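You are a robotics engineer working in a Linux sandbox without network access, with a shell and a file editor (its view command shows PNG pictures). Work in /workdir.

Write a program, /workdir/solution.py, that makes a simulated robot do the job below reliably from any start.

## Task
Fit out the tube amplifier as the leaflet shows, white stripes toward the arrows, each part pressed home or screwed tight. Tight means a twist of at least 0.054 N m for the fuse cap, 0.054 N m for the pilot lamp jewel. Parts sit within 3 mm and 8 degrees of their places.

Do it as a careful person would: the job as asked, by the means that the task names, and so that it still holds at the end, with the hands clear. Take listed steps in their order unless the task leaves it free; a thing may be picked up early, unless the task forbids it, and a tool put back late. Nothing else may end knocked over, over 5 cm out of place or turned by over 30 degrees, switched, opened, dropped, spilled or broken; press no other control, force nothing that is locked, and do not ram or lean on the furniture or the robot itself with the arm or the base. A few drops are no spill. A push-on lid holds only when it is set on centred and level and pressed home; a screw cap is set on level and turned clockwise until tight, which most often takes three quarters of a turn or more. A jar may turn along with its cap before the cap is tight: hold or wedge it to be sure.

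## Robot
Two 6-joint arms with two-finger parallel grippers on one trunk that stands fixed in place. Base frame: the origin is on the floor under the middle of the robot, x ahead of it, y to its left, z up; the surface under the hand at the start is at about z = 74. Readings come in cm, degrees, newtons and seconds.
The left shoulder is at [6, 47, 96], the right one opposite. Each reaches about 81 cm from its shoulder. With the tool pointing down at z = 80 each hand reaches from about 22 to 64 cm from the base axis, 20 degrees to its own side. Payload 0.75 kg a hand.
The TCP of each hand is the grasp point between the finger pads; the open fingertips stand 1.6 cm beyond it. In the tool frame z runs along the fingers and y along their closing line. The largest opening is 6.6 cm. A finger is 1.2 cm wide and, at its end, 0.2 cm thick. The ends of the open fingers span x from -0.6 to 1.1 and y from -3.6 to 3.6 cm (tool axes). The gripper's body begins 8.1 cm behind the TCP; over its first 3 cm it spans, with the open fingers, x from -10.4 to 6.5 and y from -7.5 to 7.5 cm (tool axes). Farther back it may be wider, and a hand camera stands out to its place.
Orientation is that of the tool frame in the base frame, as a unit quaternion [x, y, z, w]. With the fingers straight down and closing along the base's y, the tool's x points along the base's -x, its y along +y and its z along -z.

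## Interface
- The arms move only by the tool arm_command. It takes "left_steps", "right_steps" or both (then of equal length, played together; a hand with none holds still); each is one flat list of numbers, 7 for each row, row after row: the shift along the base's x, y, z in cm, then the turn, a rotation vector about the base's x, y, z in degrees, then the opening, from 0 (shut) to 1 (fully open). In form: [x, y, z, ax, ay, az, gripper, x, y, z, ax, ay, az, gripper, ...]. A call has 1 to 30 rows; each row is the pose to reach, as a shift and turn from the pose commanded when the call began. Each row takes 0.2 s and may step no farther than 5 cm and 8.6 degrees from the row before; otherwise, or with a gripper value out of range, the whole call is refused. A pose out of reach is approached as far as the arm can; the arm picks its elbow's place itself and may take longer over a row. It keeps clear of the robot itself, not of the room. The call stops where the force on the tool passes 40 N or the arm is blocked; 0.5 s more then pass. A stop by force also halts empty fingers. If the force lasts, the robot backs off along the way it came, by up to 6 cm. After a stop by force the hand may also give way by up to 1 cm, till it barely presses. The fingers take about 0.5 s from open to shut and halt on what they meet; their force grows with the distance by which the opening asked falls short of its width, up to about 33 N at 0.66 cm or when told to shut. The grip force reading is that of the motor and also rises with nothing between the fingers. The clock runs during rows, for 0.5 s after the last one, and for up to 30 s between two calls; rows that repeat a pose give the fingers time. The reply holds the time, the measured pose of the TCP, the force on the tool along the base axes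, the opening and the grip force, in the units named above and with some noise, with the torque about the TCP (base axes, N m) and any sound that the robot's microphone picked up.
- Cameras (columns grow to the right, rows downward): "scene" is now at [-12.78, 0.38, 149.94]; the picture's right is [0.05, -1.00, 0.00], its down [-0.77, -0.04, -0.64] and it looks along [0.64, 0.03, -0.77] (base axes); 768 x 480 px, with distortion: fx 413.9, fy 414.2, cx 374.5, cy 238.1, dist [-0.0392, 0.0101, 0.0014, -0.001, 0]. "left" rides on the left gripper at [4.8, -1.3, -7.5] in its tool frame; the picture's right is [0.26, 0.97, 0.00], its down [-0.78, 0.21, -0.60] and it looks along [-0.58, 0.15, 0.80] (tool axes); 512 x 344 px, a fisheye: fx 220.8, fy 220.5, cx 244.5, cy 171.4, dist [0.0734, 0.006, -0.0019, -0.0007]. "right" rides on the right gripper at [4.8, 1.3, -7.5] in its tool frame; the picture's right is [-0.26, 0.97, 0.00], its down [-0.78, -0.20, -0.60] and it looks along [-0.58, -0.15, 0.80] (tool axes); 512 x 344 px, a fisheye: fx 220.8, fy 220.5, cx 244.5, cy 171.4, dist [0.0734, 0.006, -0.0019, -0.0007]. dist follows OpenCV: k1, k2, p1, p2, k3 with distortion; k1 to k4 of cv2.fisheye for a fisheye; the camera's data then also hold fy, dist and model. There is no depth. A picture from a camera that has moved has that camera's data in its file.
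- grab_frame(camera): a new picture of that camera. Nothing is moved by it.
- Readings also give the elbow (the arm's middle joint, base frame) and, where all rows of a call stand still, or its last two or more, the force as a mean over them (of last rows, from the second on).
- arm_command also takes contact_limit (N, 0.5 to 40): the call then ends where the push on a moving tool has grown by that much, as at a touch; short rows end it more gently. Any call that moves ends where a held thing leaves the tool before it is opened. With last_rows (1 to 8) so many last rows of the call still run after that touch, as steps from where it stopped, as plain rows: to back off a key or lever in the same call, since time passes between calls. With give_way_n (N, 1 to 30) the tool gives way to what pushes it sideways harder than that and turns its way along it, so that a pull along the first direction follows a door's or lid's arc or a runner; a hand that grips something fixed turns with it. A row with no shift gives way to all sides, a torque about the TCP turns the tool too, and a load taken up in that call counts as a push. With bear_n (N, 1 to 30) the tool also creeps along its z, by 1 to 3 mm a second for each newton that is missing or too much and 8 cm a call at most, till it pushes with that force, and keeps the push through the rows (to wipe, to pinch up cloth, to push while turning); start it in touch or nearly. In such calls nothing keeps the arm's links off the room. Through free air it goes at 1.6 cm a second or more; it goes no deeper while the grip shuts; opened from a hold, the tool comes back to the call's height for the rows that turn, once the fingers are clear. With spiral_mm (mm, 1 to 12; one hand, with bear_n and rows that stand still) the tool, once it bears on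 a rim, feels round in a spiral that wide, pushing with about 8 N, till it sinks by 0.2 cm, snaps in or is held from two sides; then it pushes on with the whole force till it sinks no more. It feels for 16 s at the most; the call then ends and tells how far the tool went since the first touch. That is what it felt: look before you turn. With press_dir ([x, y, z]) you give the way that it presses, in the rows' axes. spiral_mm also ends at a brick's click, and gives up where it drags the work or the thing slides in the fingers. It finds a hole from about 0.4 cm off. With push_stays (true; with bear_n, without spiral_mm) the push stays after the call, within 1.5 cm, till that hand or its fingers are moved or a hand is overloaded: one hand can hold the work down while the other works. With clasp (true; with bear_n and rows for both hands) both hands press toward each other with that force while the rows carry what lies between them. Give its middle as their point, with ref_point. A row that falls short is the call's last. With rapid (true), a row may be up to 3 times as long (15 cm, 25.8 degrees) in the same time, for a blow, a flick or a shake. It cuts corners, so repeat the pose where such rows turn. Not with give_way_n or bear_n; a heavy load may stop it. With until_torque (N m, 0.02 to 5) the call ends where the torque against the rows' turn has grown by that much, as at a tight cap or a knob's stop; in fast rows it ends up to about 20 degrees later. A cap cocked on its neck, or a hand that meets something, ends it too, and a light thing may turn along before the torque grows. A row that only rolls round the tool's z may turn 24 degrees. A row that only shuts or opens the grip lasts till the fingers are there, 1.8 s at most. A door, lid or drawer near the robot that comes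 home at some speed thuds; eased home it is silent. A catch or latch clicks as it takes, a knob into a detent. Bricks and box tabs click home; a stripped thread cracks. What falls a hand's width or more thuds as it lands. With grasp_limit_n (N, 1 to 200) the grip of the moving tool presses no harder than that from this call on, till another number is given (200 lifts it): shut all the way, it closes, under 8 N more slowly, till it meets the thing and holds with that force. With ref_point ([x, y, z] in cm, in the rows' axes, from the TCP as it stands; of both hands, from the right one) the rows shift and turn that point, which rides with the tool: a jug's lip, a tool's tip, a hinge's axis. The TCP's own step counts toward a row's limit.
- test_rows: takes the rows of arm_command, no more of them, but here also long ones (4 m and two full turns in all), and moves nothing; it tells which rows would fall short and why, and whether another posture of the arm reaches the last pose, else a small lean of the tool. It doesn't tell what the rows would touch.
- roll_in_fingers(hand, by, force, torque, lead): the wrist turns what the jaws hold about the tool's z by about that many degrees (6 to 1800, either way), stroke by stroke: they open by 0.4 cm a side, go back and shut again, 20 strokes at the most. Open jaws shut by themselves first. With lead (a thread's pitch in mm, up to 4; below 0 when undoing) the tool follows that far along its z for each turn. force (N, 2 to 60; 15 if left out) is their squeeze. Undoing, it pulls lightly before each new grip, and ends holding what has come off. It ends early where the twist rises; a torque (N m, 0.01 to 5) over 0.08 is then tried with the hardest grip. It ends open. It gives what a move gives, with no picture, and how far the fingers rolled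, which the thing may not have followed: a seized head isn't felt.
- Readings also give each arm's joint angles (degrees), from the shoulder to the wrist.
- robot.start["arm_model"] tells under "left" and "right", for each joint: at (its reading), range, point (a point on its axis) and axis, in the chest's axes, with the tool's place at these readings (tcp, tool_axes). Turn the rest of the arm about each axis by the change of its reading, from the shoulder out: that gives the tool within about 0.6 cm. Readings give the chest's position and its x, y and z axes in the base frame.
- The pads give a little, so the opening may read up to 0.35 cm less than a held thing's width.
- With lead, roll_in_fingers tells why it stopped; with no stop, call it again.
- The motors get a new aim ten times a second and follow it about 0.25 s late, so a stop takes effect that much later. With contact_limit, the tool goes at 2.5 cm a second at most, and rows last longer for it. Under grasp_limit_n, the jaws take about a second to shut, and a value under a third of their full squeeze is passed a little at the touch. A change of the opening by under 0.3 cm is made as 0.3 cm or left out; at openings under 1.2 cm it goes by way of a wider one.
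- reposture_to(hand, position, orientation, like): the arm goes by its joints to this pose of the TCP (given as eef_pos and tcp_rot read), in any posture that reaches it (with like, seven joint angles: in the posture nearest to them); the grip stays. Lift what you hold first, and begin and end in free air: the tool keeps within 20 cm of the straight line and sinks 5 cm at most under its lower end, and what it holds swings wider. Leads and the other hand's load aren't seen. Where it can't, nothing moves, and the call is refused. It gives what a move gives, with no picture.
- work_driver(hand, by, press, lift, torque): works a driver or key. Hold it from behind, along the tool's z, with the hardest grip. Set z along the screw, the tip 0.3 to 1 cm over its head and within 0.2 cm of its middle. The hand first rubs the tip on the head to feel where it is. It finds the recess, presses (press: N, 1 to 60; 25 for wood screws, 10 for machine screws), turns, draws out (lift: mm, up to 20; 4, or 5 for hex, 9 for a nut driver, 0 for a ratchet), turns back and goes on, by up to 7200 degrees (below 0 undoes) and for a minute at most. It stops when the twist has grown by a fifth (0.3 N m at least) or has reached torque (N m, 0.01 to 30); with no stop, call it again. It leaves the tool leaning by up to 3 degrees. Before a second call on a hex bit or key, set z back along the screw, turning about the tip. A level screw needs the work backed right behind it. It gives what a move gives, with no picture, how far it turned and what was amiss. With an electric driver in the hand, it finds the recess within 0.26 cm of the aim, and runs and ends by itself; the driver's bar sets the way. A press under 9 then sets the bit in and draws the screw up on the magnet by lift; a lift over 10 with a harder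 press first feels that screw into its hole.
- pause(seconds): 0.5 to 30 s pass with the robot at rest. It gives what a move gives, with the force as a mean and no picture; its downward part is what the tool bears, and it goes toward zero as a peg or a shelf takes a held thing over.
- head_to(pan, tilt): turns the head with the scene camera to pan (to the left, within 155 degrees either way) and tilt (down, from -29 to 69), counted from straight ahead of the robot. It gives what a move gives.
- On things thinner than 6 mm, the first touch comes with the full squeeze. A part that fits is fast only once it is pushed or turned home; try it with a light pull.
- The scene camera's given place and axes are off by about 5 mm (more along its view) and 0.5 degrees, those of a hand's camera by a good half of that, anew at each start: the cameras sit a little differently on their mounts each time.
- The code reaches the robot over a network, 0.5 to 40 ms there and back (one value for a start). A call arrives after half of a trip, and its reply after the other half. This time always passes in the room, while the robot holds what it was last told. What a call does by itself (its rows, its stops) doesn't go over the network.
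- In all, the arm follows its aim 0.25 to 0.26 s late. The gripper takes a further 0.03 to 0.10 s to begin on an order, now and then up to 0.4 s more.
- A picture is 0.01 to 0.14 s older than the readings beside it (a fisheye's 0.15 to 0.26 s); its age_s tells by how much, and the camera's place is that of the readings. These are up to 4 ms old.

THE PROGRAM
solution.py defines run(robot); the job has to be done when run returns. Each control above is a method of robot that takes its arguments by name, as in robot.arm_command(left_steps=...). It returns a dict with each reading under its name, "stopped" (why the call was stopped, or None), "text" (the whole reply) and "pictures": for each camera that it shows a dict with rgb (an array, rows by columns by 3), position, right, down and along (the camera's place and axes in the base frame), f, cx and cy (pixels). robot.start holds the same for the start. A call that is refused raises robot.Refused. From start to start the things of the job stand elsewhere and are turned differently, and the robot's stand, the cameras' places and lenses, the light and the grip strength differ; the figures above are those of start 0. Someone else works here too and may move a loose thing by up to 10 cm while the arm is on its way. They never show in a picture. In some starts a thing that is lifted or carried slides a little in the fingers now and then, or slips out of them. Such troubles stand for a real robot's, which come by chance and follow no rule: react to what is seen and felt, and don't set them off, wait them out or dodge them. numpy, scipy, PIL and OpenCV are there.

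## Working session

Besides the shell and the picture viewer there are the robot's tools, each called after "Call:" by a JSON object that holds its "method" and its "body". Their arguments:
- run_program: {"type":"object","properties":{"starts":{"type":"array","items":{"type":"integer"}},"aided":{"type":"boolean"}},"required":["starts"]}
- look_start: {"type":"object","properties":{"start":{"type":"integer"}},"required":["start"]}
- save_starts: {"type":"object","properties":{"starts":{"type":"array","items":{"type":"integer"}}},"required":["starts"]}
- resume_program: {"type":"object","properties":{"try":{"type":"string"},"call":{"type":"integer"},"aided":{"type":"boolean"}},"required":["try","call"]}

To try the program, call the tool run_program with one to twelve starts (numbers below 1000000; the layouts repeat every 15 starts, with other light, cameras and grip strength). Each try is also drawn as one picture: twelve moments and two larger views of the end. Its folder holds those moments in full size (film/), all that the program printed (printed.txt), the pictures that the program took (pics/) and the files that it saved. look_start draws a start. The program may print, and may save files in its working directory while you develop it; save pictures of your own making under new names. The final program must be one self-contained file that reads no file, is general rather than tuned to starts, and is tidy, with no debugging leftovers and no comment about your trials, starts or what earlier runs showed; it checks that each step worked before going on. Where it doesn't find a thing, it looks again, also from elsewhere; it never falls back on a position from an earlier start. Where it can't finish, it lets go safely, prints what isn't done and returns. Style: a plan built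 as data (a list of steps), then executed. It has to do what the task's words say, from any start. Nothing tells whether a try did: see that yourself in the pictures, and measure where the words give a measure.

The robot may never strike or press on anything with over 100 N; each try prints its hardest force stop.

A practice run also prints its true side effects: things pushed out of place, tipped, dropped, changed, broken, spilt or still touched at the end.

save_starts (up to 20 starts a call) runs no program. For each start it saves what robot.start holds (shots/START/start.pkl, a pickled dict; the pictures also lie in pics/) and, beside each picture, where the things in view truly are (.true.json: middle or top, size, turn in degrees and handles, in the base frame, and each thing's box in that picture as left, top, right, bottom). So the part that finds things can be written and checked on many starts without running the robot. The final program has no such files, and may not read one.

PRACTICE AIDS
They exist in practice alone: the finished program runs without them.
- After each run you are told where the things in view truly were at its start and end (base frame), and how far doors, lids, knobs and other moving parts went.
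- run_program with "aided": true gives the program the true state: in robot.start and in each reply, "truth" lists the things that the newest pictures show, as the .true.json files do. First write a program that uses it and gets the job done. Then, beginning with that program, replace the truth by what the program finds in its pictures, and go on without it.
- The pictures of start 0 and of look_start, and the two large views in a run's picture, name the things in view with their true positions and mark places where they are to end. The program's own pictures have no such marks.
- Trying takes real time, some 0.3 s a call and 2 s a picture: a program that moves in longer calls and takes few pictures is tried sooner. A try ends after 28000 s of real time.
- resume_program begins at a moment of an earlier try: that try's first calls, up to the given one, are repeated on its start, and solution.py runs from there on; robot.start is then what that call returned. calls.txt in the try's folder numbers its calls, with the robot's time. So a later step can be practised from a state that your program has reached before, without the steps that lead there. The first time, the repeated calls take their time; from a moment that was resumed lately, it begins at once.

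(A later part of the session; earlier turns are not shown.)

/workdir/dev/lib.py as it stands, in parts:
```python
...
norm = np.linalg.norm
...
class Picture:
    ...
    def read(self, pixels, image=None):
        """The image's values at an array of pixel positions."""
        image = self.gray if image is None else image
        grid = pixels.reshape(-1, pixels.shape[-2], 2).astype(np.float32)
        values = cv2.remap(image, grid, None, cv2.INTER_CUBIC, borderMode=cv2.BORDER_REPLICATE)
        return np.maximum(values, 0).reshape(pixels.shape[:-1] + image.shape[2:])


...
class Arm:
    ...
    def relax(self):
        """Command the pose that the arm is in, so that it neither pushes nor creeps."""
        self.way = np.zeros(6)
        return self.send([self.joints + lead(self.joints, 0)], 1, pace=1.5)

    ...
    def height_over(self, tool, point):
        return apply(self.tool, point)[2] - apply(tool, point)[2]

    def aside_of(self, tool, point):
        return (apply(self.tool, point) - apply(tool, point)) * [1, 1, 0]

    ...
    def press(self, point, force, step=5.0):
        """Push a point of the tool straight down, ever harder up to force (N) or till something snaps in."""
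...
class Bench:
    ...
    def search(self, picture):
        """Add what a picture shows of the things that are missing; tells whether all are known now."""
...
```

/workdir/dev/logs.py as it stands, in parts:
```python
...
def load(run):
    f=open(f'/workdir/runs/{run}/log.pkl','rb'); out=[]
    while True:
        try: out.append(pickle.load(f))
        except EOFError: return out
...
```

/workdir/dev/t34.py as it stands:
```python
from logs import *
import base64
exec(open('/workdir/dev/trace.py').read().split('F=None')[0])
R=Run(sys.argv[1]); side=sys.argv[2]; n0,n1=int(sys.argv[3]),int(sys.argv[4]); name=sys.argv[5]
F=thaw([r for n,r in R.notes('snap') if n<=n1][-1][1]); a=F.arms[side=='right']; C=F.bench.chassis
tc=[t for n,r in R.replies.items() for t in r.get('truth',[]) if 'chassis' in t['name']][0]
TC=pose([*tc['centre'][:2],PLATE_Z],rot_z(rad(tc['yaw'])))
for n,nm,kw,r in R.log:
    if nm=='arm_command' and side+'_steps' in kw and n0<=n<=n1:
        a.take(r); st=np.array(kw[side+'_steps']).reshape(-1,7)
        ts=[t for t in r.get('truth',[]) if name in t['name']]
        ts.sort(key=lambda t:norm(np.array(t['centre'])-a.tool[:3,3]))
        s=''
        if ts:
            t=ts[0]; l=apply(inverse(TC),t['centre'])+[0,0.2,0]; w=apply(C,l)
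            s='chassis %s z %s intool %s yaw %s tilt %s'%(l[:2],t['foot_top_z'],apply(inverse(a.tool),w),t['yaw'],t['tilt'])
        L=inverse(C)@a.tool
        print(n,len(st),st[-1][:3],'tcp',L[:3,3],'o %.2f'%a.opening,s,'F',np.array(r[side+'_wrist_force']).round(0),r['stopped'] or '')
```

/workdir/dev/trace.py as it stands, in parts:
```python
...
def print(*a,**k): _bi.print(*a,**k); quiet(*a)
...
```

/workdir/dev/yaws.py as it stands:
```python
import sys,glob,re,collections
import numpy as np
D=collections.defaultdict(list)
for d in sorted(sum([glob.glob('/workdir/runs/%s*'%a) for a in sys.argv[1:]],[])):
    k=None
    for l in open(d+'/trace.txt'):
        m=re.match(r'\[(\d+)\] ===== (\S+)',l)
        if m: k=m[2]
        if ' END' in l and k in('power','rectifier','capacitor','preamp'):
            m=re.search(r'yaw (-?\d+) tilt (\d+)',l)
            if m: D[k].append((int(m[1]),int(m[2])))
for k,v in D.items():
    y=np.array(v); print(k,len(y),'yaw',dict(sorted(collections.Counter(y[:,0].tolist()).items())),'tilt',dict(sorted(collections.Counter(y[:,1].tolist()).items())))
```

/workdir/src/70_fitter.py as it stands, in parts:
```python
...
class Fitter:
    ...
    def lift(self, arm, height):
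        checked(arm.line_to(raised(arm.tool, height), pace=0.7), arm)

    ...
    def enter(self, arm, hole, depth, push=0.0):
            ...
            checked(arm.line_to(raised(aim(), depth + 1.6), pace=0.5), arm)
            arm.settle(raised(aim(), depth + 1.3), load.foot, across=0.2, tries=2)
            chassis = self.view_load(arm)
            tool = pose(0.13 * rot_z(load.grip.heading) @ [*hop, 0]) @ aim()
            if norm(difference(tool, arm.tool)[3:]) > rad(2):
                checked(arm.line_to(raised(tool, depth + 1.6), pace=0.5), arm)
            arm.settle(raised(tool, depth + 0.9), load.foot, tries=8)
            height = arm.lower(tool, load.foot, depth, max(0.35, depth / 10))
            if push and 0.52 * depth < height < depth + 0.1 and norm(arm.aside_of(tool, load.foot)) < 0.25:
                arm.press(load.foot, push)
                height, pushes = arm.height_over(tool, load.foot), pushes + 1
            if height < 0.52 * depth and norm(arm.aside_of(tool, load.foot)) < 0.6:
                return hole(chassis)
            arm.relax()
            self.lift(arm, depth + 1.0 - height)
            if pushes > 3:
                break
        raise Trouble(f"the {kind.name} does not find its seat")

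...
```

```bash
cd /workdir; python3 dev/sum.py 039 2>&1 | cut -c1-220 | tail -60; python3 dev/yaws.py 039 | tail -15; grep -n -B12 -A25 "^fit:" runs/039_start107/trace.txt | cut -c1-200
```

```text
039_start105 pow@42ww; pow@80ww; pow@106ww; pow@129ww; rec@159ww; cap@203 p2ww; cap@247 p2ww; fus@293ww; pre@327ww; pre@376ww; pre@404ww; fusC@433 h3 s33wwwww; shi@753ww; shi@793ww; shi@828ww; jew@863 s9ww; kno@987ww; kn
039_start106 pow@42ww; pow@94ww; pow@121ww; pow@157ww; rec@189 h1www; cap@241 p2ww; cap@279 p2ww; fus@318ww; pre@344 h1www; pre@409ww; pre@436ww; fusC@464 h3 s26wwwww; shi@726ww; shi@768ww; shi@806ww; jew@841 s10ww; kno@
039_start107 pow@42 p2ww <[82] the force on the tool passed>; pow@92ww; pow@125ww; pow@156ww; rec@190ww; cap@241 h4www <[299] the force on the tool passed> !fit: the right arm was stopped: stopped in row 8 (right hand): 
039_start108 pow@42ww; pow@82ww; pow@117ww; pow@143ww; rec@172ww; cap@207 p3ww; cap@266 h1 p2www; fus@322ww; pre@350ww; pre@401ww; pre@431ww; fusC@458 s16ww; shi@626ww; shi@666ww; shi@699ww; jew@739 h1 s9www; kno@873ww; 
039_start109 pow@42ww; pow@79ww; pow@112ww; pow@140ww; rec@170ww; cap@205ww; cap@250 p2ww; fus@284ww; pre@308ww; pre@362ww; pre@399ww; fusC@424 !fit: the fuse cap is not where it was; fusC@433 s17ww; shi@617ww; shi@655ww
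039_start110 pow@42ww; pow@91ww; pow@118ww; pow@153 h1www; rec@193ww; cap@233 h1 p3www; cap@301 p2ww; fus@345ww; pre@376ww; pre@430ww; pre@454ww; fusC@481 s17ww; shi@663ww; shi@701ww; shi@735ww; jew@773 s9ww; kno@901 !fi
039_start111 pow@42ww; pow@88ww; pow@125ww; pow@154ww; rec@186ww; cap@220 p2ww; cap@266 p2ww; fus@308ww; pre@335ww; pre@382ww; pre@416ww; fusC@442 h3 s16wwwww; shi@641ww; shi@680ww; shi@719ww; jew@756 s10ww; kno@894ww; k
039_start112 pow@42ww; pow@84ww; pow@111ww; pow@138ww; rec@182ww; cap@215 p2ww; cap@264 p2ww; fus@309ww; pre@337ww; pre@391ww; pre@419ww; fusC@447 s16ww; shi@623ww; shi@667ww; shi@703ww; jew@742 s11ww; kno@884ww; kno@912
039_start113 pow@42ww; pow@77 p2ww; pow@107ww; pow@143ww; rec@176ww; cap@215 p3ww; cap@283 p2ww; fus@329ww; pre@353ww; pre@401ww; pre@428ww; fusC@457 s16ww; shi@625ww; shi@670ww; shi@707ww; jew@744 s10ww; kno@890ww; kno@
039_start114 pow@42ww; pow@84ww; pow@112ww; pow@144 h1www; rec@183ww; cap@221 h1 p3www yaw-4; cap@292 p2ww; fus@330ww; pre@358ww; pre@414ww; pre@438ww; fusC@466 s25ww; shi@691ww; shi@729ww; shi@770ww; jew@804 h3 s11wwwww
039_start115 pow@42ww; pow@85 p2ww; pow@115ww; pow@144ww; rec@173ww; cap@208 p2ww; cap@246 p2ww; fus@288ww; pre@314ww; pre@361ww; pre@386ww; fusC@414 s22ww; shi@611ww; shi@651ww; shi@690ww; jew@723 h2 s12wwww; kno@895ww;
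039_start116 pow@42 p2ww; pow@88ww; pow@121ww; pow@144ww; rec@175ww; cap@214 p2ww; cap@268ww; fus@300ww; pre@330ww; pre@382ww; pre@410 h1 p2www; fusC@463 h3 s19wwwww; shi@703ww; shi@741ww; shi@778ww; jew@816 h1 s10www; k
power 48 yaw {-2: 1, -1: 9, 0: 22, 1: 12, 2: 3, 3: 1} tilt {0: 48}
rectifier 12 yaw {-3: 1, -1: 3, 0: 7, 3: 1} tilt {0: 12}
capacitor 24 yaw {-4: 1, -3: 2, -2: 6, -1: 7, 0: 5, 1: 3} tilt {0: 13, 1: 8, 2: 3}
preamp 36 yaw {-3: 2, -2: 2, -1: 8, 0: 12, 1: 10, 2: 2} tilt {0: 36}
83-[253]  locate 2 True 0.67 [ 65.85 -32.37] TRUE d [-0.03 -0.39  0.  ] yaw -65 tilt 0
84-[257]  lower h 0.06 off [0.05 0.1 ] rot [ 0.7 -0.8  0.5] F [-11.7, -5.0, 1.3]
85-[258]  took opening 3.38 of 3.42 pad off [0.1  0.04 0.04]
86-[261]   stripe -1 turn -1 sure 16.5
87-[261]  view fits 0.63 0.63 0.63 0.58 0.32 0.40 own moved [ 0.15 -0.08 -0.02] marks 15 at [14.9   0.66  3.79] yaw -0.9 tilt [-1.2 -0.6] TRUE d [-0.09 -0.3  -0.09] yaw 0 tilt 1
88-[264]   stripe 0 turn 0 sure 16.5
89-[264]  view fits 0.57 0.57 0.56 0.55 0.27 0.31 own moved [ 0.14 -0.07 -0.01] marks 14 at [14.56  1.08  2.92] yaw 0.0 tilt [0.2 0. ] TRUE d [ 0.   -0.3  -0.12] yaw 1 tilt 1
90-[276]  lower h 1.49 off [0.39 0.19] rot [0.8 0.2 0.4] F [5.9, 3.5, 4.2]
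91-[282]   stripe 2 turn 2 sure 16.5
92-[282]  view fits 0.60 0.60 0.60 0.60 0.35 0.35 own moved [ 0.05  0.   -0.03] marks 13 at [14.27  1.15  3.16] yaw 1.7 tilt [ 0.6 -0. ] TRUE d [ 0.11 -0.25 -0.06] yaw 1 tilt 0
93-[296]  lower h 1.17 off [0.26 0.23] rot [-0.2  0.6  0.1] F [3.2, 1.8, 6.9]
94-   [299] stops so far: 2, the hardest at 40 N | stopped in row 8 (right hand): the force on the tool passed its limit at 40 N (the readings are from after the stop); the commanded pose is now the m
95:fit: the right arm was stopped: stopped in row 8 (right hand): the force on the tool passed its limit at 40 N (the readings are from after the stop); the commanded pose is now the measured one
96-[301] put back
97-[307]   stripe -65 turn -2 sure 16.5
98-[307]  view fits 0.50 0.67 0.67 0.72 0.30 0.34 0.50 0.66 0.66 0.72 0.32 0.29 0.49 0.65 0.66 0.71 0.34 0.28 own moved [ 0.78 -0.38  0.05] marks None at [42.38  6.69 -1.15] yaw -65.3 tilt [-2.9 -6. ]
99-[314]   stripe -65 turn 0 sure 16.5
100-[314]  view fits 0.42 0.63 0.64 0.63 0.31 0.39 0.47 0.66 0.66 0.66 0.41 0.40 0.46 0.66 0.66 0.68 0.39 0.39 own moved [ 0.76 -0.36 -0.1 ] marks None at [41.73  6.25 -1.76] yaw -65.3 tilt [1.9 1.5] 
101-[318]  lower h 2.21 off [0.1  0.09] rot [ 0.5 -0.4  0.2] F [22.6, 8.1, -2.2]
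102-[328]   stripe -65 turn 0 sure 16.5
103-[328]  view fits 0.47 0.71 0.72 0.72 0.25 0.39 0.47 0.70 0.71 0.71 0.29 0.37 0.46 0.70 0.70 0.69 0.34 0.39 own moved [ 0.77 -0.36 -0.09] marks None at [41.87  6.62 -1.44] yaw -65.1 tilt [1.2 0.2] 
104-[336]  lower h 0.02 off [-0.03 -0.08] rot [ 0.1  1.3 -0.3] F [2.1, 1.0, 6.0]
105-[343] survey 19 [55.52  9.34] [('shield', [31.4, 26.8]), ('shield', [37.4, 33.3]), ('shield', [32.4, 44.1]), ('knob', [34.7, -20.4]), ('knob', [29.5, -8.4]), ('knob', [28.5, -15.2]), ('fuse c', [4
106-[343] ===== capacitor (14.5, 1.0)
107-[348] choose right [ 68.03 -19.57  74.8 ] cost 0.6 h 7.4 lean 36 head 42 turn -15 sure 13.8 views 2 
108-[351]  locate 1 True 0.70 [ 68.06 -19.53] TRUE d [ 0.03 -0.36  0.  ] yaw 15 tilt 0
109-[353]  locate 1 True 0.67 [ 68.03 -19.56] TRUE d [ 0.   -0.33  0.  ] yaw 15 tilt 0
110-[353]  locate 2 True 0.68 [ 68.04 -19.55] TRUE d [ 0.01 -0.34  0.  ] yaw 15 tilt 0
111-[355]  lower h -0.26 off [-0.01 -0.09] rot [-0.2  0.4  0.1] F [-13.9, -5.7, 3.4]
112-[359]  took opening 3.37 of 3.42 pad off [0.08 0.08 0.09]
113-[362]   stripe 0 turn 0 sure 13.8
114-[362]  view fits 0.58 0.57 0.57 0.48 own moved [ 0.1  -0.03  0.08] marks 4 at [14.38  1.1   3.81] yaw -0.1 tilt [-0.6 -0.4] TRUE d [-0.02 -0.3  -0.11] yaw 0 tilt 1
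115-[364]   stripe 0 turn 0 sure 13.8
116-[364]  view fits 0.60 0.59 0.59 0.42 own moved [ 0.1  -0.03  0.07] marks 4 at [14.5   0.84  2.9 ] yaw -0.1 tilt [-0.   0.2] TRUE d [ 0.05 -0.16 -0.1 ] yaw 0 tilt 1
117-[368]  lower h 1.34 off [0.2  0.08] rot [ 0.3  0.2 -0.1] F [1.3, 1.9, 6.4]
118-[372]  pressed [14.45  1.3   0.6 ] yaw -0.2 tilt [0.3 0. ] []
119-   [375] heard: snap | stops so far: 2, the hardest at 40 N
120-[376]  pressed [14.58  0.98  0.28] yaw -0.4 tilt [-0.1  0.6] ['snap']
```

```bash
cd /workdir && sed -n 70,96p runs/039_start107/trace.txt | cut -c1-200; python3 dev/t34.py 039_start107 right 262 306 capac | cut -c1-220; sed -n 297,303p runs/039_start107/calls.txt | cut -c1-300
```

```text
[210]  took opening 3.06 of 2.90 pad off [ 0.09  0.01 -0.07]
[213]   stripe -0 turn 0 sure 12.3
[213]  view fits 0.56 0.55 0.55 0.50 0.36 own moved [ 0.1   0.06 -0.35] marks None at [9.02 0.77 3.31] yaw -0.1 tilt [ 0.2 -0.1] TRUE d [ 0.09 -0.21 -0.01] yaw 3 tilt 1
[216]   stripe -0 turn 0 sure 12.3
[216]  view fits 0.52 0.52 0.53 0.49 0.48 own moved [ 0.08  0.06 -0.36] marks None at [8.66 0.91 2.81] yaw -0.1 tilt [0.2 0.4] TRUE d [ 0.06 -0.22 -0.01] yaw 3 tilt 1
[235]  lower h 0.21 off [0.38 0.32] rot [ 0.6  1.  -0.8] F [-13.0, -15.3, -0.5]
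   [237] heard: snap | stops so far: 1, the hardest at 40 N
[238]  pressed [8.62 0.75 0.25] yaw -0.5 tilt [0.8 0.9] ['snap']
[241]  END fit 0.54 [0.01 0.03 0.19] tilt 1.0 marks None TRUE d [ 0.03 -0.21  0.  ] yaw 3 tilt 0
[241] ===== capacitor (14.5, 1.0)
[246] choose right [ 65.8  -32.34  74.8 ] cost 0.5 h 5.8 lean 30 head -24 turn 65 sure 16.7 views 0 
[249]  locate 1 True 0.68 [ 65.88 -32.39] TRUE d [-0.06 -0.42  0.  ] yaw -65 tilt 0
[253]  locate 1 True 0.64 [ 65.84 -32.36] TRUE d [-0.02 -0.38  0.  ] yaw -65 tilt 0
[253]  locate 2 True 0.67 [ 65.85 -32.37] TRUE d [-0.03 -0.39  0.  ] yaw -65 tilt 0
[257]  lower h 0.06 off [0.05 0.1 ] rot [ 0.7 -0.8  0.5] F [-11.7, -5.0, 1.3]
[258]  took opening 3.38 of 3.42 pad off [0.1  0.04 0.04]
[261]   stripe -1 turn -1 sure 16.5
[261]  view fits 0.63 0.63 0.63 0.58 0.32 0.40 own moved [ 0.15 -0.08 -0.02] marks 15 at [14.9   0.66  3.79] yaw -0.9 tilt [-1.2 -0.6] TRUE d [-0.09 -0.3  -0.09] yaw 0 tilt 1
[264]   stripe 0 turn 0 sure 16.5
[264]  view fits 0.57 0.57 0.56 0.55 0.27 0.31 own moved [ 0.14 -0.07 -0.01] marks 14 at [14.56  1.08  2.92] yaw 0.0 tilt [0.2 0. ] TRUE d [ 0.   -0.3  -0.12] yaw 1 tilt 1
[276]  lower h 1.49 off [0.39 0.19] rot [0.8 0.2 0.4] F [5.9, 3.5, 4.2]
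[282]   stripe 2 turn 2 sure 16.5
[282]  view fits 0.60 0.60 0.60 0.60 0.35 0.35 own moved [ 0.05  0.   -0.03] marks 13 at [14.27  1.15  3.16] yaw 1.7 tilt [ 0.6 -0. ] TRUE d [ 0.11 -0.25 -0.06] yaw 1 tilt 0
[296]  lower h 1.17 off [0.26 0.23] rot [-0.2  0.6  0.1] F [3.2, 1.8, 6.9]
   [299] stops so far: 2, the hardest at 40 N | stopped in row 8 (right hand): the force on the tool passed its limit at 40 N (the readings are from after the stop); the commanded pose is now the meas
fit: the right arm was stopped: stopped in row 8 (right hand): the force on the tool passed its limit at 40 N (the readings are from after the stop); the commanded pose is now the measured one
[301] put back
262 6 [ 0.22 -0.01 -0.33] tcp [14.88  0.34  9.68] o 3.38 chassis [14.71  0.46] z [82.3, 91.3] intool [ 1.06 -0.01  2.25] yaw -83.0 tilt 1 F [-22. -15.  -1.] 
263 3 [0.42 0.21 0.08] tcp [14.72  0.94  9.78] o 3.38 chassis [14.56  0.98] z [82.4, 91.4] intool [1.14 0.04 2.21] yaw -83.0 tilt 1 F [-19. -15.  -1.] 
265 3 [-0.06  0.04 -0.3 ] tcp [14.69  0.96  9.6 ] o 3.38 chassis [14.47  1.09] z [82.3, 91.2] intool [1.06 0.02 2.28] yaw -83.0 tilt 1 F [-8. -7.  0.] 
266 3 [-0.05  0.03 -0.28] tcp [14.58  0.95  9.17] o 3.38 chassis [14.46  0.99] z [81.8, 90.8] intool [ 1.14 -0.02  2.2 ] yaw -83.0 tilt 1 F [-23. -17.  -3.] 
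267 3 [ 0.01 -0.07 -0.03] tcp [14.57  0.96  9.19] o 3.38 chassis [14.36  1.  ] z [81.8, 90.8] intool [1.11 0.05 2.24] yaw -83.0 tilt 1 F [-21. -16.  -2.] 
268 3 [-0.01 -0.08 -0.04] tcp [14.56  1.    9.19] o 3.38 chassis [14.37  1.1 ] z [81.8, 90.8] intool [1.07 0.   2.26] yaw -82.0 tilt 1 F [7. 7. 3.] 
269 3 [-0.03 -0.07 -0.05] tcp [14.61  0.99  8.97] o 3.38 chassis [14.47  1.09] z [81.6, 90.6] intool [ 1.09 -0.03  2.22] yaw -82.0 tilt 1 F [10.  9.  3.] 
270 3 [0.06 0.06 3.4 ] tcp [14.73  0.99  9.81] o 3.38 chassis [14.57  1.08] z [82.4, 91.4] intool [ 1.12 -0.01  2.25] yaw -82.0 tilt 1 F [ 5.  5. -6.] 
271 3 [-0.17 -0.05 -3.02] tcp [14.65  0.92  9.77] o 3.38 chassis [14.46  0.99] z [82.4, 91.4] intool [1.09 0.01 2.23] yaw -82.0 tilt 1 F [-0.  0.  2.] 
272 3 [ 0.02 -0.06 -0.23] tcp [14.73  0.95  9.74] o 3.38 chassis [14.56  0.98] z [82.4, 91.4] intool [1.11 0.03 2.18] yaw -83.0 tilt 1 F [-6. -4.  1.] 
273 3 [-0.02 -0.02 -0.32] tcp [14.74  0.96  9.53] o 3.38 chassis [14.56  0.98] z [82.2, 91.2] intool [1.1  0.04 2.17] yaw -83.0 tilt 1 F [5. 4. 4.] 
274 3 [ 0.26  0.16 -0.18] tcp [14.71  1.09  9.22] o 3.38 chassis [14.48  1.19] z [81.9, 90.9] intool [1.03 0.03 2.2 ] yaw -83.0 tilt 1 F [-1. -1.  4.] 
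275 3 [-0.1   0.01 -0.35] tcp [14.76  0.96  8.53] o 3.38 chassis [14.56  0.98] z [81.2, 90.2] intool [1.08 0.05 2.18] yaw -83.0 tilt 2 F [-16. -12.  -1.] 
276 3 [ 0.22  0.13 -0.23] tcp [14.58  1.28  8.55] o 3.38 chassis [14.4  1.4] z [81.2, 90.2] intool [ 1.07 -0.03  2.22] yaw -83.0 tilt 1 F [6. 4. 4.] 
277 2 [-0.11 -0.08  1.41] tcp [14.6   1.27  8.51] o 3.38 chassis [14.39  1.3 ] z [81.2, 90.2] intool [1.1  0.05 2.16] yaw -83.0 tilt 1 F [14. 11. -0.] 
278 6 [0.11 0.06 2.72] tcp [14.69  1.07  9.53] o 3.38 chassis [14.48  1.19] z [82.1, 91.1] intool [ 1.12 -0.01  2.29] yaw -83.0 tilt 1 F [10.  9. -5.] 
279 6 [-0.54  0.03  0.59] tcp [14.77  0.56 10.08] o 3.38 chassis [14.63  0.67] z [82.7, 91.7] intool [ 1.11 -0.01  2.23] yaw -83.0 tilt 1 F [13.  9. -6.] 
280 3 [ 0.17  0.08 -2.1 ] tcp [14.63  0.83 10.84] o 3.38 chassis [14.46  0.99] z [83.5, 92.5] intool [ 1.06 -0.02  2.21] yaw -83.0 tilt 0 F [-22. -17.  -4.] 
281 3 [ 0.2   0.13 -0.97] tcp [14.53  0.98 10.01] o 3.38 chassis [14.37  1.1 ] z [82.7, 91.6] intool [ 1.08 -0.    2.17] yaw -83.0 tilt 0 F [-6. -6.  2.] 
283 3 [-0.   -0.18 -0.66] tcp [14.53  1.05  9.64] o 3.38 chassis [14.38  1.2 ] z [82.3, 91.2] intool [ 1.07 -0.02  2.2 ] yaw -84.0 tilt 0 F [ 0. -2.  3.] 
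284 3 [-0.12 -0.17 -0.3 ] tcp [14.78  0.81  8.87] o 3.38 chassis [14.65  0.87] z [81.5, 90.5] intool [1.11 0.01 2.21] yaw -85.0 tilt 1 F [-14. -12.  -0.] 
285 3 [0.12 0.09 0.31] tcp [14.64  0.9   8.96] o 3.38 chassis [14.46  0.99] z [81.6, 90.6] intool [1.08 0.03 2.22] yaw -85.0 tilt 1 F [-12.  -9.  -0.] 
286 3 [ 0.04 -0.05 -0.  ] tcp [14.64  0.91  8.97] o 3.38 chassis [14.46  0.99] z [81.6, 90.6] intool [1.09 0.03 2.23] yaw -85.0 tilt 1 F [-11.  -8.  -0.] 
287 3 [ 0.03 -0.04 -0.  ] tcp [14.77  0.97  8.99] o 3.38 chassis [14.67  1.07] z [81.6, 90.6] intool [ 1.12 -0.02  2.22] yaw -85.0 tilt 1 F [-13. -10.  -1.] 
288 3 [-0.08  0.1   0.  ] tcp [14.78  0.96  8.98] o 3.38 chassis [14.67  1.07] z [81.6, 90.6] intool [ 1.1  -0.02  2.23] yaw -85.0 tilt 1 F [-20. -15.  -2.] 
289 3 [0.09 0.23 4.07] tcp [14.54  1.19 10.07] o 3.38 chassis [14.39  1.3 ] z [82.8, 91.7] intool [1.11 0.01 2.21] yaw -84.0 tilt 0 F [ 6.  5. -5.] 
290 3 [-0.3  -0.23 -3.97] tcp [14.74  1.13  9.45] o 3.38 chassis [14.58  1.18] z [82.1, 91.1] intool [1.11 0.05 2.19] yaw -85.0 tilt 1 F [-5. -3.  2.] 
291 3 [-0.17  0.08 -0.35] tcp [14.81  1.03  9.13] o 3.38 chassis [14.67  1.07] z [81.8, 90.8] intool [1.09 0.04 2.17] yaw -84.0 tilt 1 F [-12. -10.  -1.] 
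292 3 [ 0.03  0.24 -0.28] tcp [14.6   1.02  9.1 ] o 3.38 chassis [14.47  1.09] z [81.7, 90.7] intool [1.11 0.01 2.24] yaw -84.0 tilt 1 F [-3. -3.  3.] 
293 3 [-0.02 -0.02 -0.34] tcp [14.46  1.05  8.89] o 3.38 chassis [14.37  1.1 ] z [81.5, 90.5] intool [ 1.16 -0.01  2.21] yaw -84.0 tilt 1 F [5. 3. 4.] 
294 3 [ 0.   -0.12 -0.31] tcp [14.57  0.87  8.34] o 3.38 chassis [14.46  0.99] z [81.0, 90.0] intool [ 1.05 -0.04  2.21] yaw -85.0 tilt 2 F [-17. -14.  -1.] 
295 3 [ 0.32  0.12 -0.19] tcp [14.55  1.08  8.23] o 3.38 chassis [14.47  1.09] z [80.8, 89.9] intool [1.15 0.01 2.14] yaw -85.0 tilt 2 F [-0. -1.  5.] 
296 3 [ 0.02  0.01 -0.35] tcp [14.46  1.18  8.23] o 3.38 chassis [14.38  1.2 ] z [80.8, 90.0] intool [1.16 0.01 2.13] yaw -84.0 tilt 4 F [3. 2. 7.] 
297 3 [-0.01 -0.23  1.8 ] tcp [14.54  1.06  7.96] o 3.38 chassis [14.37  1.1 ] z [80.5, 89.7] intool [1.12 0.06 2.2 ] yaw -84.0 tilt 3 F [24. 19.  1.] 
298 6 [ 0.01 -0.01  2.81] tcp [14.75  0.69  8.06] o 3.38 chassis [14.65  0.87] z [80.7, 89.6] intool [ 1.01 -0.08  2.25] yaw -85.0 tilt 1 F [ -0.  -0. -13.] 
299 8 [-0.5  -0.2   0.26] tcp [14.96  0.33  8.05] o 3.38 chassis [14.72  0.56] z [80.5, 89.8] intool [0.9  0.03 2.3 ] yaw -86.0 tilt 5 F [-0.  0. -2.] stopped in row 8 (right hand): the force on the tool passed its limit
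300 2 [0. 0. 0.] tcp [14.96  0.33  8.05] o 3.38 chassis [14.72  0.56] z [80.5, 89.8] intool [0.9  0.03 2.3 ] yaw -86.0 tilt 5 F [-1. -1. -2.] 
301 7 [0.06 0.06 3.85] tcp [15.06  0.2   9.49] o 3.38 chassis [14.91  0.44] z [81.9, 91.3] intool [ 0.93 -0.04  2.33] yaw -86.0 tilt 6 F [-4. -3. -9.] 
302 22 [  8.23 -26.93  -8.01] tcp [42.3   6.23  5.39] o 3.38 chassis [42.48  6.39] z [77.9, 87.3] intool [ 1.   -0.11  2.18] yaw -150.0 tilt 8 F [5. 2. 4.] 
304 5 [0.56 0.28 3.29] tcp [42.21  6.12  5.46] o 3.38 chassis [42.36  6.21] z [77.9, 87.3] intool [ 1.07 -0.12  2.21] yaw -150.0 tilt 7 F [-3. -1. -8.] 
306 5 [-0.11  0.08  0.06] tcp [42.05  5.97  5.65] o 3.38 chassis [42.15  6.13] z [78.1, 87.5] intool [ 1.01 -0.05  2.24] yaw -150.0 tilt 6 F [ 4.  2. -7.] 
297 441.7 s arm_command
298 443.4 s arm_command
299 445.3 s arm_command
300 446.2 s arm_command
301 448.1 s arm_command
302 453.1 s arm_command
303 453.1 s grab_frame
```

```bash
cd /workdir && python3 - <<'E'
import re,glob
import numpy as np
rows=[]
for f in sorted(glob.glob('runs/03[5-9]_*/trace.txt')):
    L=open(f).read().split('\n'); kind=None
    for i,l in enumerate(L):
        m=re.search(r'===== (.*?) \(',l)
        if m: kind=m.group(1); took=False
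        if 'took opening' in l: took=True
        if 'put back' in l: took=False
        m=re.search(r'lower h (\S+) off \[\s*(\S+)\s+(\S+)\s*\]',l)
        if m and took and kind in('power tube','rectifier','capacitor','preamp tube','knob'):
            h=float(m.group(1)); a=np.hypot(float(m.group(2)),float(m.group(3)))
            nxt=[x for x in L[i+1:i+4] if 'heard' not in x and 'stops so' not in x][0]
            d={'preamp tube':0.7,'knob':1.2}.get(kind,1.37)
            if h>0.52*d: rows.append((kind,round(h-d,2),round(a,2),'pressed' in nxt,f[5:17],nxt[:60]))
for r in sorted(rows):
    if not r[3]: print(r[:3],r[4])
print(sum(r[3] for r in rows))
E
```

```text
('capacitor', -0.65, np.float64(0.25)) 037_start97/
('capacitor', -0.63, np.float64(0.29)) 036_start96/
('capacitor', -0.63, np.float64(0.41)) 039_start114
('capacitor', -0.6, np.float64(0.48)) 035_start88/
('capacitor', -0.59, np.float64(0.38)) 037_start100
('capacitor', -0.59, np.float64(0.6)) 035_start88/
('capacitor', -0.58, np.float64(0.36)) 038_start98/
('capacitor', -0.54, np.float64(0.5)) 036_start101
('capacitor', -0.24, np.float64(0.27)) 036_start100
('capacitor', -0.22, np.float64(0.27)) 036_start94/
('capacitor', -0.2, np.float64(0.35)) 039_start107
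('capacitor', -0.11, np.float64(0.34)) 039_start110
('capacitor', 0.12, np.float64(0.21)) 035_start86/
('capacitor', 0.12, np.float64(0.29)) 037_start97/
('capacitor', 0.12, np.float64(0.43)) 039_start107
('capacitor', 0.13, np.float64(0.23)) 036_start103
('capacitor', 0.14, np.float64(0.18)) 039_start108
('capacitor', 0.16, np.float64(0.25)) 035_start91/
('capacitor', 0.18, np.float64(0.39)) 036_start104
('capacitor', 0.2, np.float64(0.27)) 036_start91/
('capacitor', 0.24, np.float64(0.19)) 036_start100
('capacitor', 0.35, np.float64(0.23)) 036_start100
('capacitor', 0.47, np.float64(0.12)) 038_start100
('knob', 0.0, np.float64(0.3)) 036_start98/
('power tube', -0.17, np.float64(0.28)) 036_start96/
('power tube', -0.11, np.float64(0.27)) 036_start102
('power tube', 0.11, np.float64(0.2)) 035_start86/
('power tube', 0.11, np.float64(0.24)) 039_start114
('power tube', 0.16, np.float64(0.17)) 036_start104
('power tube', 0.17, np.float64(0.16)) 035_start91/
('power tube', 0.18, np.float64(0.25)) 035_start88/
('power tube', 0.19, np.float64(0.13)) 035_start91/
('power tube', 0.2, np.float64(0.17)) 035_start91/
('power tube', 0.21, np.float64(0.29)) 035_start91/
('power tube', 0.22, np.float64(0.16)) 035_start91/
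('power tube', 0.23, np.float64(0.04)) 035_start91/
('power tube', 0.24, np.float64(0.29)) 035_start91/
('power tube', 0.28, np.float64(0.22)) 036_start100
('power tube', 0.29, np.float64(0.17)) 035_start91/
('power tube', 0.31, np.float64(0.23)) 036_start95/
('power tube', 0.38, np.float64(0.07)) 035_start91/
('power tube', 0.4, np.float64(0.15)) 035_start91/
('power tube', 0.47, np.float64(0.07)) 035_start91/
('power tube', 0.51, np.float64(0.28)) 039_start110
('power tube', 0.72, np.float64(0.13)) 036_start104
('power tube', 0.86, np.float64(0.29)) 036_start94/
('power tube', 0.93, np.float64(0.16)) 035_start86/
('power tube', 1.06, np.float64(0.31)) 036_start102
('power tube', 1.14, np.float64(0.25)) 035_start86/
('power tube', 1.15, np.float64(0.21)) 035_start91/
('preamp tube', 0.11, np.float64(0.18)) 036_start101
('preamp tube', 0.2, np.float64(0.38)) 039_start106
('preamp tube', 0.63, np.float64(0.13)) 035_start86/
('rectifier', 0.6, np.float64(0.15)) 036_start100
('rectifier', 0.84, np.float64(0.3)) 039_start106
93
```

```bash
cd /workdir && python3 - <<'E'
p='src/70_fitter.py'
s=open(p).read()
old=s[s.index("            if push and 0.52 * depth < height"):s.index("            if pushes > 3:")]
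new='''            leeway = 0.6 if height < depth - 0.15 else 0.25
            if push and 0.52 * depth < height < depth + 0.1 and norm(arm.aside_of(tool, load.foot)) < leeway:
                arm.press(load.foot, push)
                height, pushes = arm.height_over(tool, load.foot), pushes + 1
            if height < 0.52 * depth and norm(arm.aside_of(tool, load.foot)) < 0.6:
                return hole(chassis)
            arm.relax()
            self.lift(arm, depth + 1.0 - height)
            if push and arm.height_over(tool, load.foot) < depth - 0.15:  # the seat holds it fast
                return hole(chassis)
'''
s=s.replace(old,new)
open(p,'w').write(s)
E
ls shots shots/* | head -40; ls v | tail -30; ls runs/039_start105 runs/039_start105/pics | head -30; cat src/20_chassis.py | head -60
```

```text
shots:
0
1
10
11
12
13
14
2
3
4
5
6
7
8
9

shots/0:
pics
start.pkl

shots/1:
pics
start.pkl

shots/10:
pics
start.pkl

shots/11:
pics
start.pkl

shots/12:
pics
start.pkl

shots/13:
pics
start.pkl
a.png
all0.png
all1.png
b.png
c.png
mosaic.png
runs/039_start105:
calls.txt
film
film.png
log.pkl
pics
printed.txt
solution.py
trace.txt

runs/039_start105/pics:
000_left.json
000_left.png
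000_right.json
000_right.png
000_scene.json
000_scene.png
005_scene.json
005_scene.png
009_left.json
009_left.png
011_left.json
011_left.png
013_left.json
013_left.png
016_left.json
016_left.png
018_left.json
018_left.png
021_left.json
# ---------------------------------------------------------------- the chassis
# Its frame lies in the middle of the top plate: x to the right, y to the back, z up.

TABLE_Z = 74.0
PLATE_Z = TABLE_Z + 5.6
CHASSIS_HALF = (18.0, 11.5)
OCTALS = [(-14.5 + 5.8 * i, 1.0, 1.57) for i in range(6)] + [(12.2, -4.4, 1.57)]
NOVALS = [(x, -4.4, 1.0) for x in (-11.6, -5.8, 0.0)]
FUSE_HOLDER = (5.8, -4.4, 2.1)
SHAFTS = [(x, -8.8, 1.4) for x in (2.5, 8.5, 14.5)]
LAMP = (-15.0, -9.0, 1.1)
MARKS = ([("octal", place) for place in OCTALS] + [("noval", place) for place in NOVALS]
         + [("arrow", (x, y - 2.225, 0)) for x, y, _ in OCTALS]
         + [("arrow", (x, y - 2.03, 0)) for x, y, _ in NOVALS]
         + [("dot", (x + 1.9 * np.sin(a), y + 1.9 * np.cos(a), 0))
            for x, y, _ in SHAFTS for a in rad(27 * np.arange(-5, 6))])
MARK_SCALE = 20


def mark_pattern(kind):
    """How a mark looks from above, at MARK_SCALE pixels a cm."""
    half = round(MARK_SCALE * {"octal": 1.15, "noval": 0.85, "arrow": 0.5, "dot": 0.35}[kind])
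    size = 2 * half + 1
    line = (np.arange(4 * size) - (4 * size - 1) / 2) / (4 * MARK_SCALE)
    x, y = np.meshgrid(line, line)

    def holes(circle, radius, degrees):
        return np.any([np.hypot(x - circle * np.cos(a), y - circle * np.sin(a)) < radius
                       for a in rad(degrees)], axis=0)

    if kind == "octal":
        shade = np.where(np.hypot(x, y) < 1.55, 1.0, 0.4)
        shade[holes(0.87, 0.17, 22.5 + 45 * np.arange(8)) | (np.hypot(x, y) < 0.43)] = 0
        shade[(abs(x) < 0.13) & (y < 0) & (y > -0.55)] = 0
    elif kind == "noval":
        shade = np.where(np.hypot(x, y) < 1.15, 1.0, 0.5)
        shade[holes(0.6, 0.09, 36 * np.arange(1, 10) - 90)] = 0
    elif kind == "arrow":
        shade = (y > -0.3) & (abs(x) < 0.7 * (0.3 - y))
    else:
        shade = np.hypot(x, y) < 0.11
    return cv2.resize(shade.astype(np.float32), (size, size), interpolation=cv2.INTER_AREA)


PATTERNS = {kind: mark_pattern(kind) for kind in ("octal", "noval", "arrow", "dot")}


def match_mark(picture, camera, kind, place, window):
    """How well a mark fits round its place, for a camera posed in the chassis frame; None if unseen."""
    pixels = picture.project(np.array(place) + np.array([[0, 0, 0], [0.1, 0, 0], [0, 0.1, 0]]), camera)
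    sharpness = np.linalg.svd(10 * (pixels[1:] - pixels[0]))[1]
    if not picture.inside(pixels[0], 4) or sharpness[1] < (6.0 if kind in ("dot", "noval") else 2.0):
        return None
    pattern = cv2.GaussianBlur(PATTERNS[kind], (0, 0), 0.8 * MARK_SCALE / np.sqrt(sharpness.prod()),
                               borderType=cv2.BORDER_REPLICATE)
    half = len(pattern) // 2 + round(window * MARK_SCALE)
    line = np.arange(-half, half + 1) / MARK_SCALE
    x, y = np.meshgrid(line, line)
    patch = picture.read(picture.project(np.stack([x, y, 0 * x], -1) + place, camera))
    return cv2.matchTemplate(patch, pattern, cv2.TM_CCOEFF_NORMED)
```

```bash
cd /workdir && ls shots/0/pics; python3 - <<'E'
import json
for s in (0,1,2):
    T=json.load(open(f'shots/{s}/pics/000_scene.true.json'))
    T=T if isinstance(T,list) else T.get('things',T)
    print([ (t['name']) for t in T] if isinstance(T,list) else T.keys())
E
```

```text
000_left.json
000_left.png
000_left.true.json
000_right.json
000_right.png
000_right.true.json
000_scene.json
000_scene.png
000_scene.true.json
['amplifier chassis', 'power tube', 'power tube', 'power tube', 'power tube', 'rectifier tube', 'plug-in capacitor', 'plug-in capacitor', 'preamp tube', 'tube shield', 'control knob', 'preamp tube', 'tube shield', 'control knob', 'preamp tube', 'tube shield']
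['amplifier chassis', 'power tube', 'power tube', 'power tube', 'power tube', 'rectifier tube', 'plug-in capacitor', 'plug-in capacitor', 'preamp tube', 'tube shield', 'control knob', 'preamp tube', 'tube shield', 'control knob', 'preamp tube', 'tube shield']
['amplifier chassis', 'glass fuse', 'power tube', 'power tube', 'power tube', 'power tube', 'rectifier tube', 'plug-in capacitor', 'plug-in capacitor', 'preamp tube', 'tube shield', 'control knob', 'preamp tube', 'tube shield', 'control knob', 'preamp tube']
```

View /workdir/runs/039_start105/pics/005_scene.png

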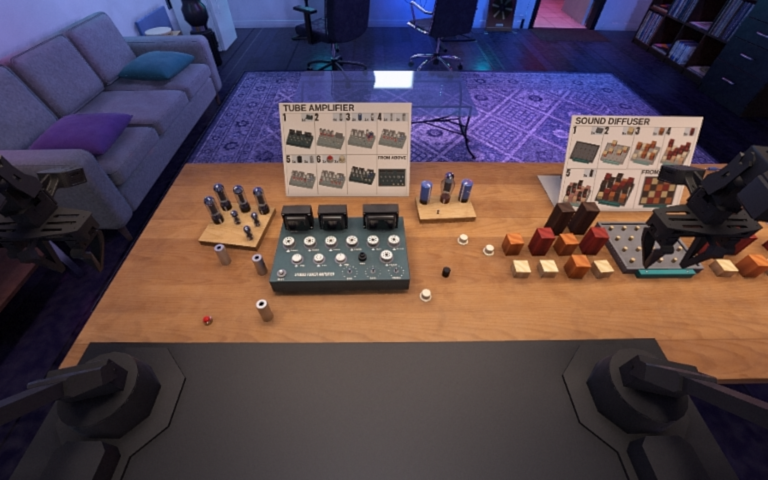

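```bash
cd /workdir && cat > dev/t65.py <<'E'
from logs import *
import re
best={}
for run in sorted(os.listdir('/workdir/runs')):
    if run[:3] not in('035','036','039'): continue
    best[int(run.split('start')[1])%15]=run
ims=[]
for l in range(15):
    run=best[l]; f=sorted(glob.glob(f'/workdir/runs/{run}/pics/*_scene.png'))[1]
    im=cv2.imread(f); g=cv2.cvtColor(im,cv2.COLOR_BGR2GRAY).astype(np.float32)
    if l==0:
        ref=cv2.imread('/workdir/runs/039_start105/pics/005_scene.png'); T=cv2.cvtColor(ref,cv2.COLOR_BGR2GRAY).astype(np.float32)[104:192,286:408]
    res=[]
    for s in (0.85,0.9,0.95,1,1.05,1.1):
        t=cv2.resize(T,None,fx=s,fy=s); m=cv2.matchTemplate(g,t,cv2.TM_CCOEFF_NORMED); _,v,_,p=cv2.minMaxLoc(m); res.append((v,s,p))
    v,s,p=max(res); x,y=p
    c=im[max(0,y-10):y+int(88*s)+8,x-12:x+int(122*s)+12]
    c=cv2.resize(c,(480,340),interpolation=cv2.INTER_CUBIC); c=np.clip(c*(220/np.percentile(c,90,axis=(0,1))),0,255).astype(np.uint8); ims.append(c); print(l,run,round(v,2))
ims.append(0*ims[0])
cv2.imwrite('/workdir/v/a.png',np.vstack([np.hstack(ims[4*i:4*i+4]) for i in range(4)]))
E
python3 dev/t65.py
```

```text
0 039_start105 1.0
1 039_start106 0.69
2 039_start107 0.67
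3 039_start108 0.93
4 039_start109 0.67
5 039_start110 0.7
6 039_start111 0.86
7 039_start112 0.52
8 039_start113 0.84
9 039_start114 0.4
10 039_start115 0.47
11 039_start116 0.71
12 036_start102 0.59
13 036_start103 0.55
14 036_start104 0.63
```

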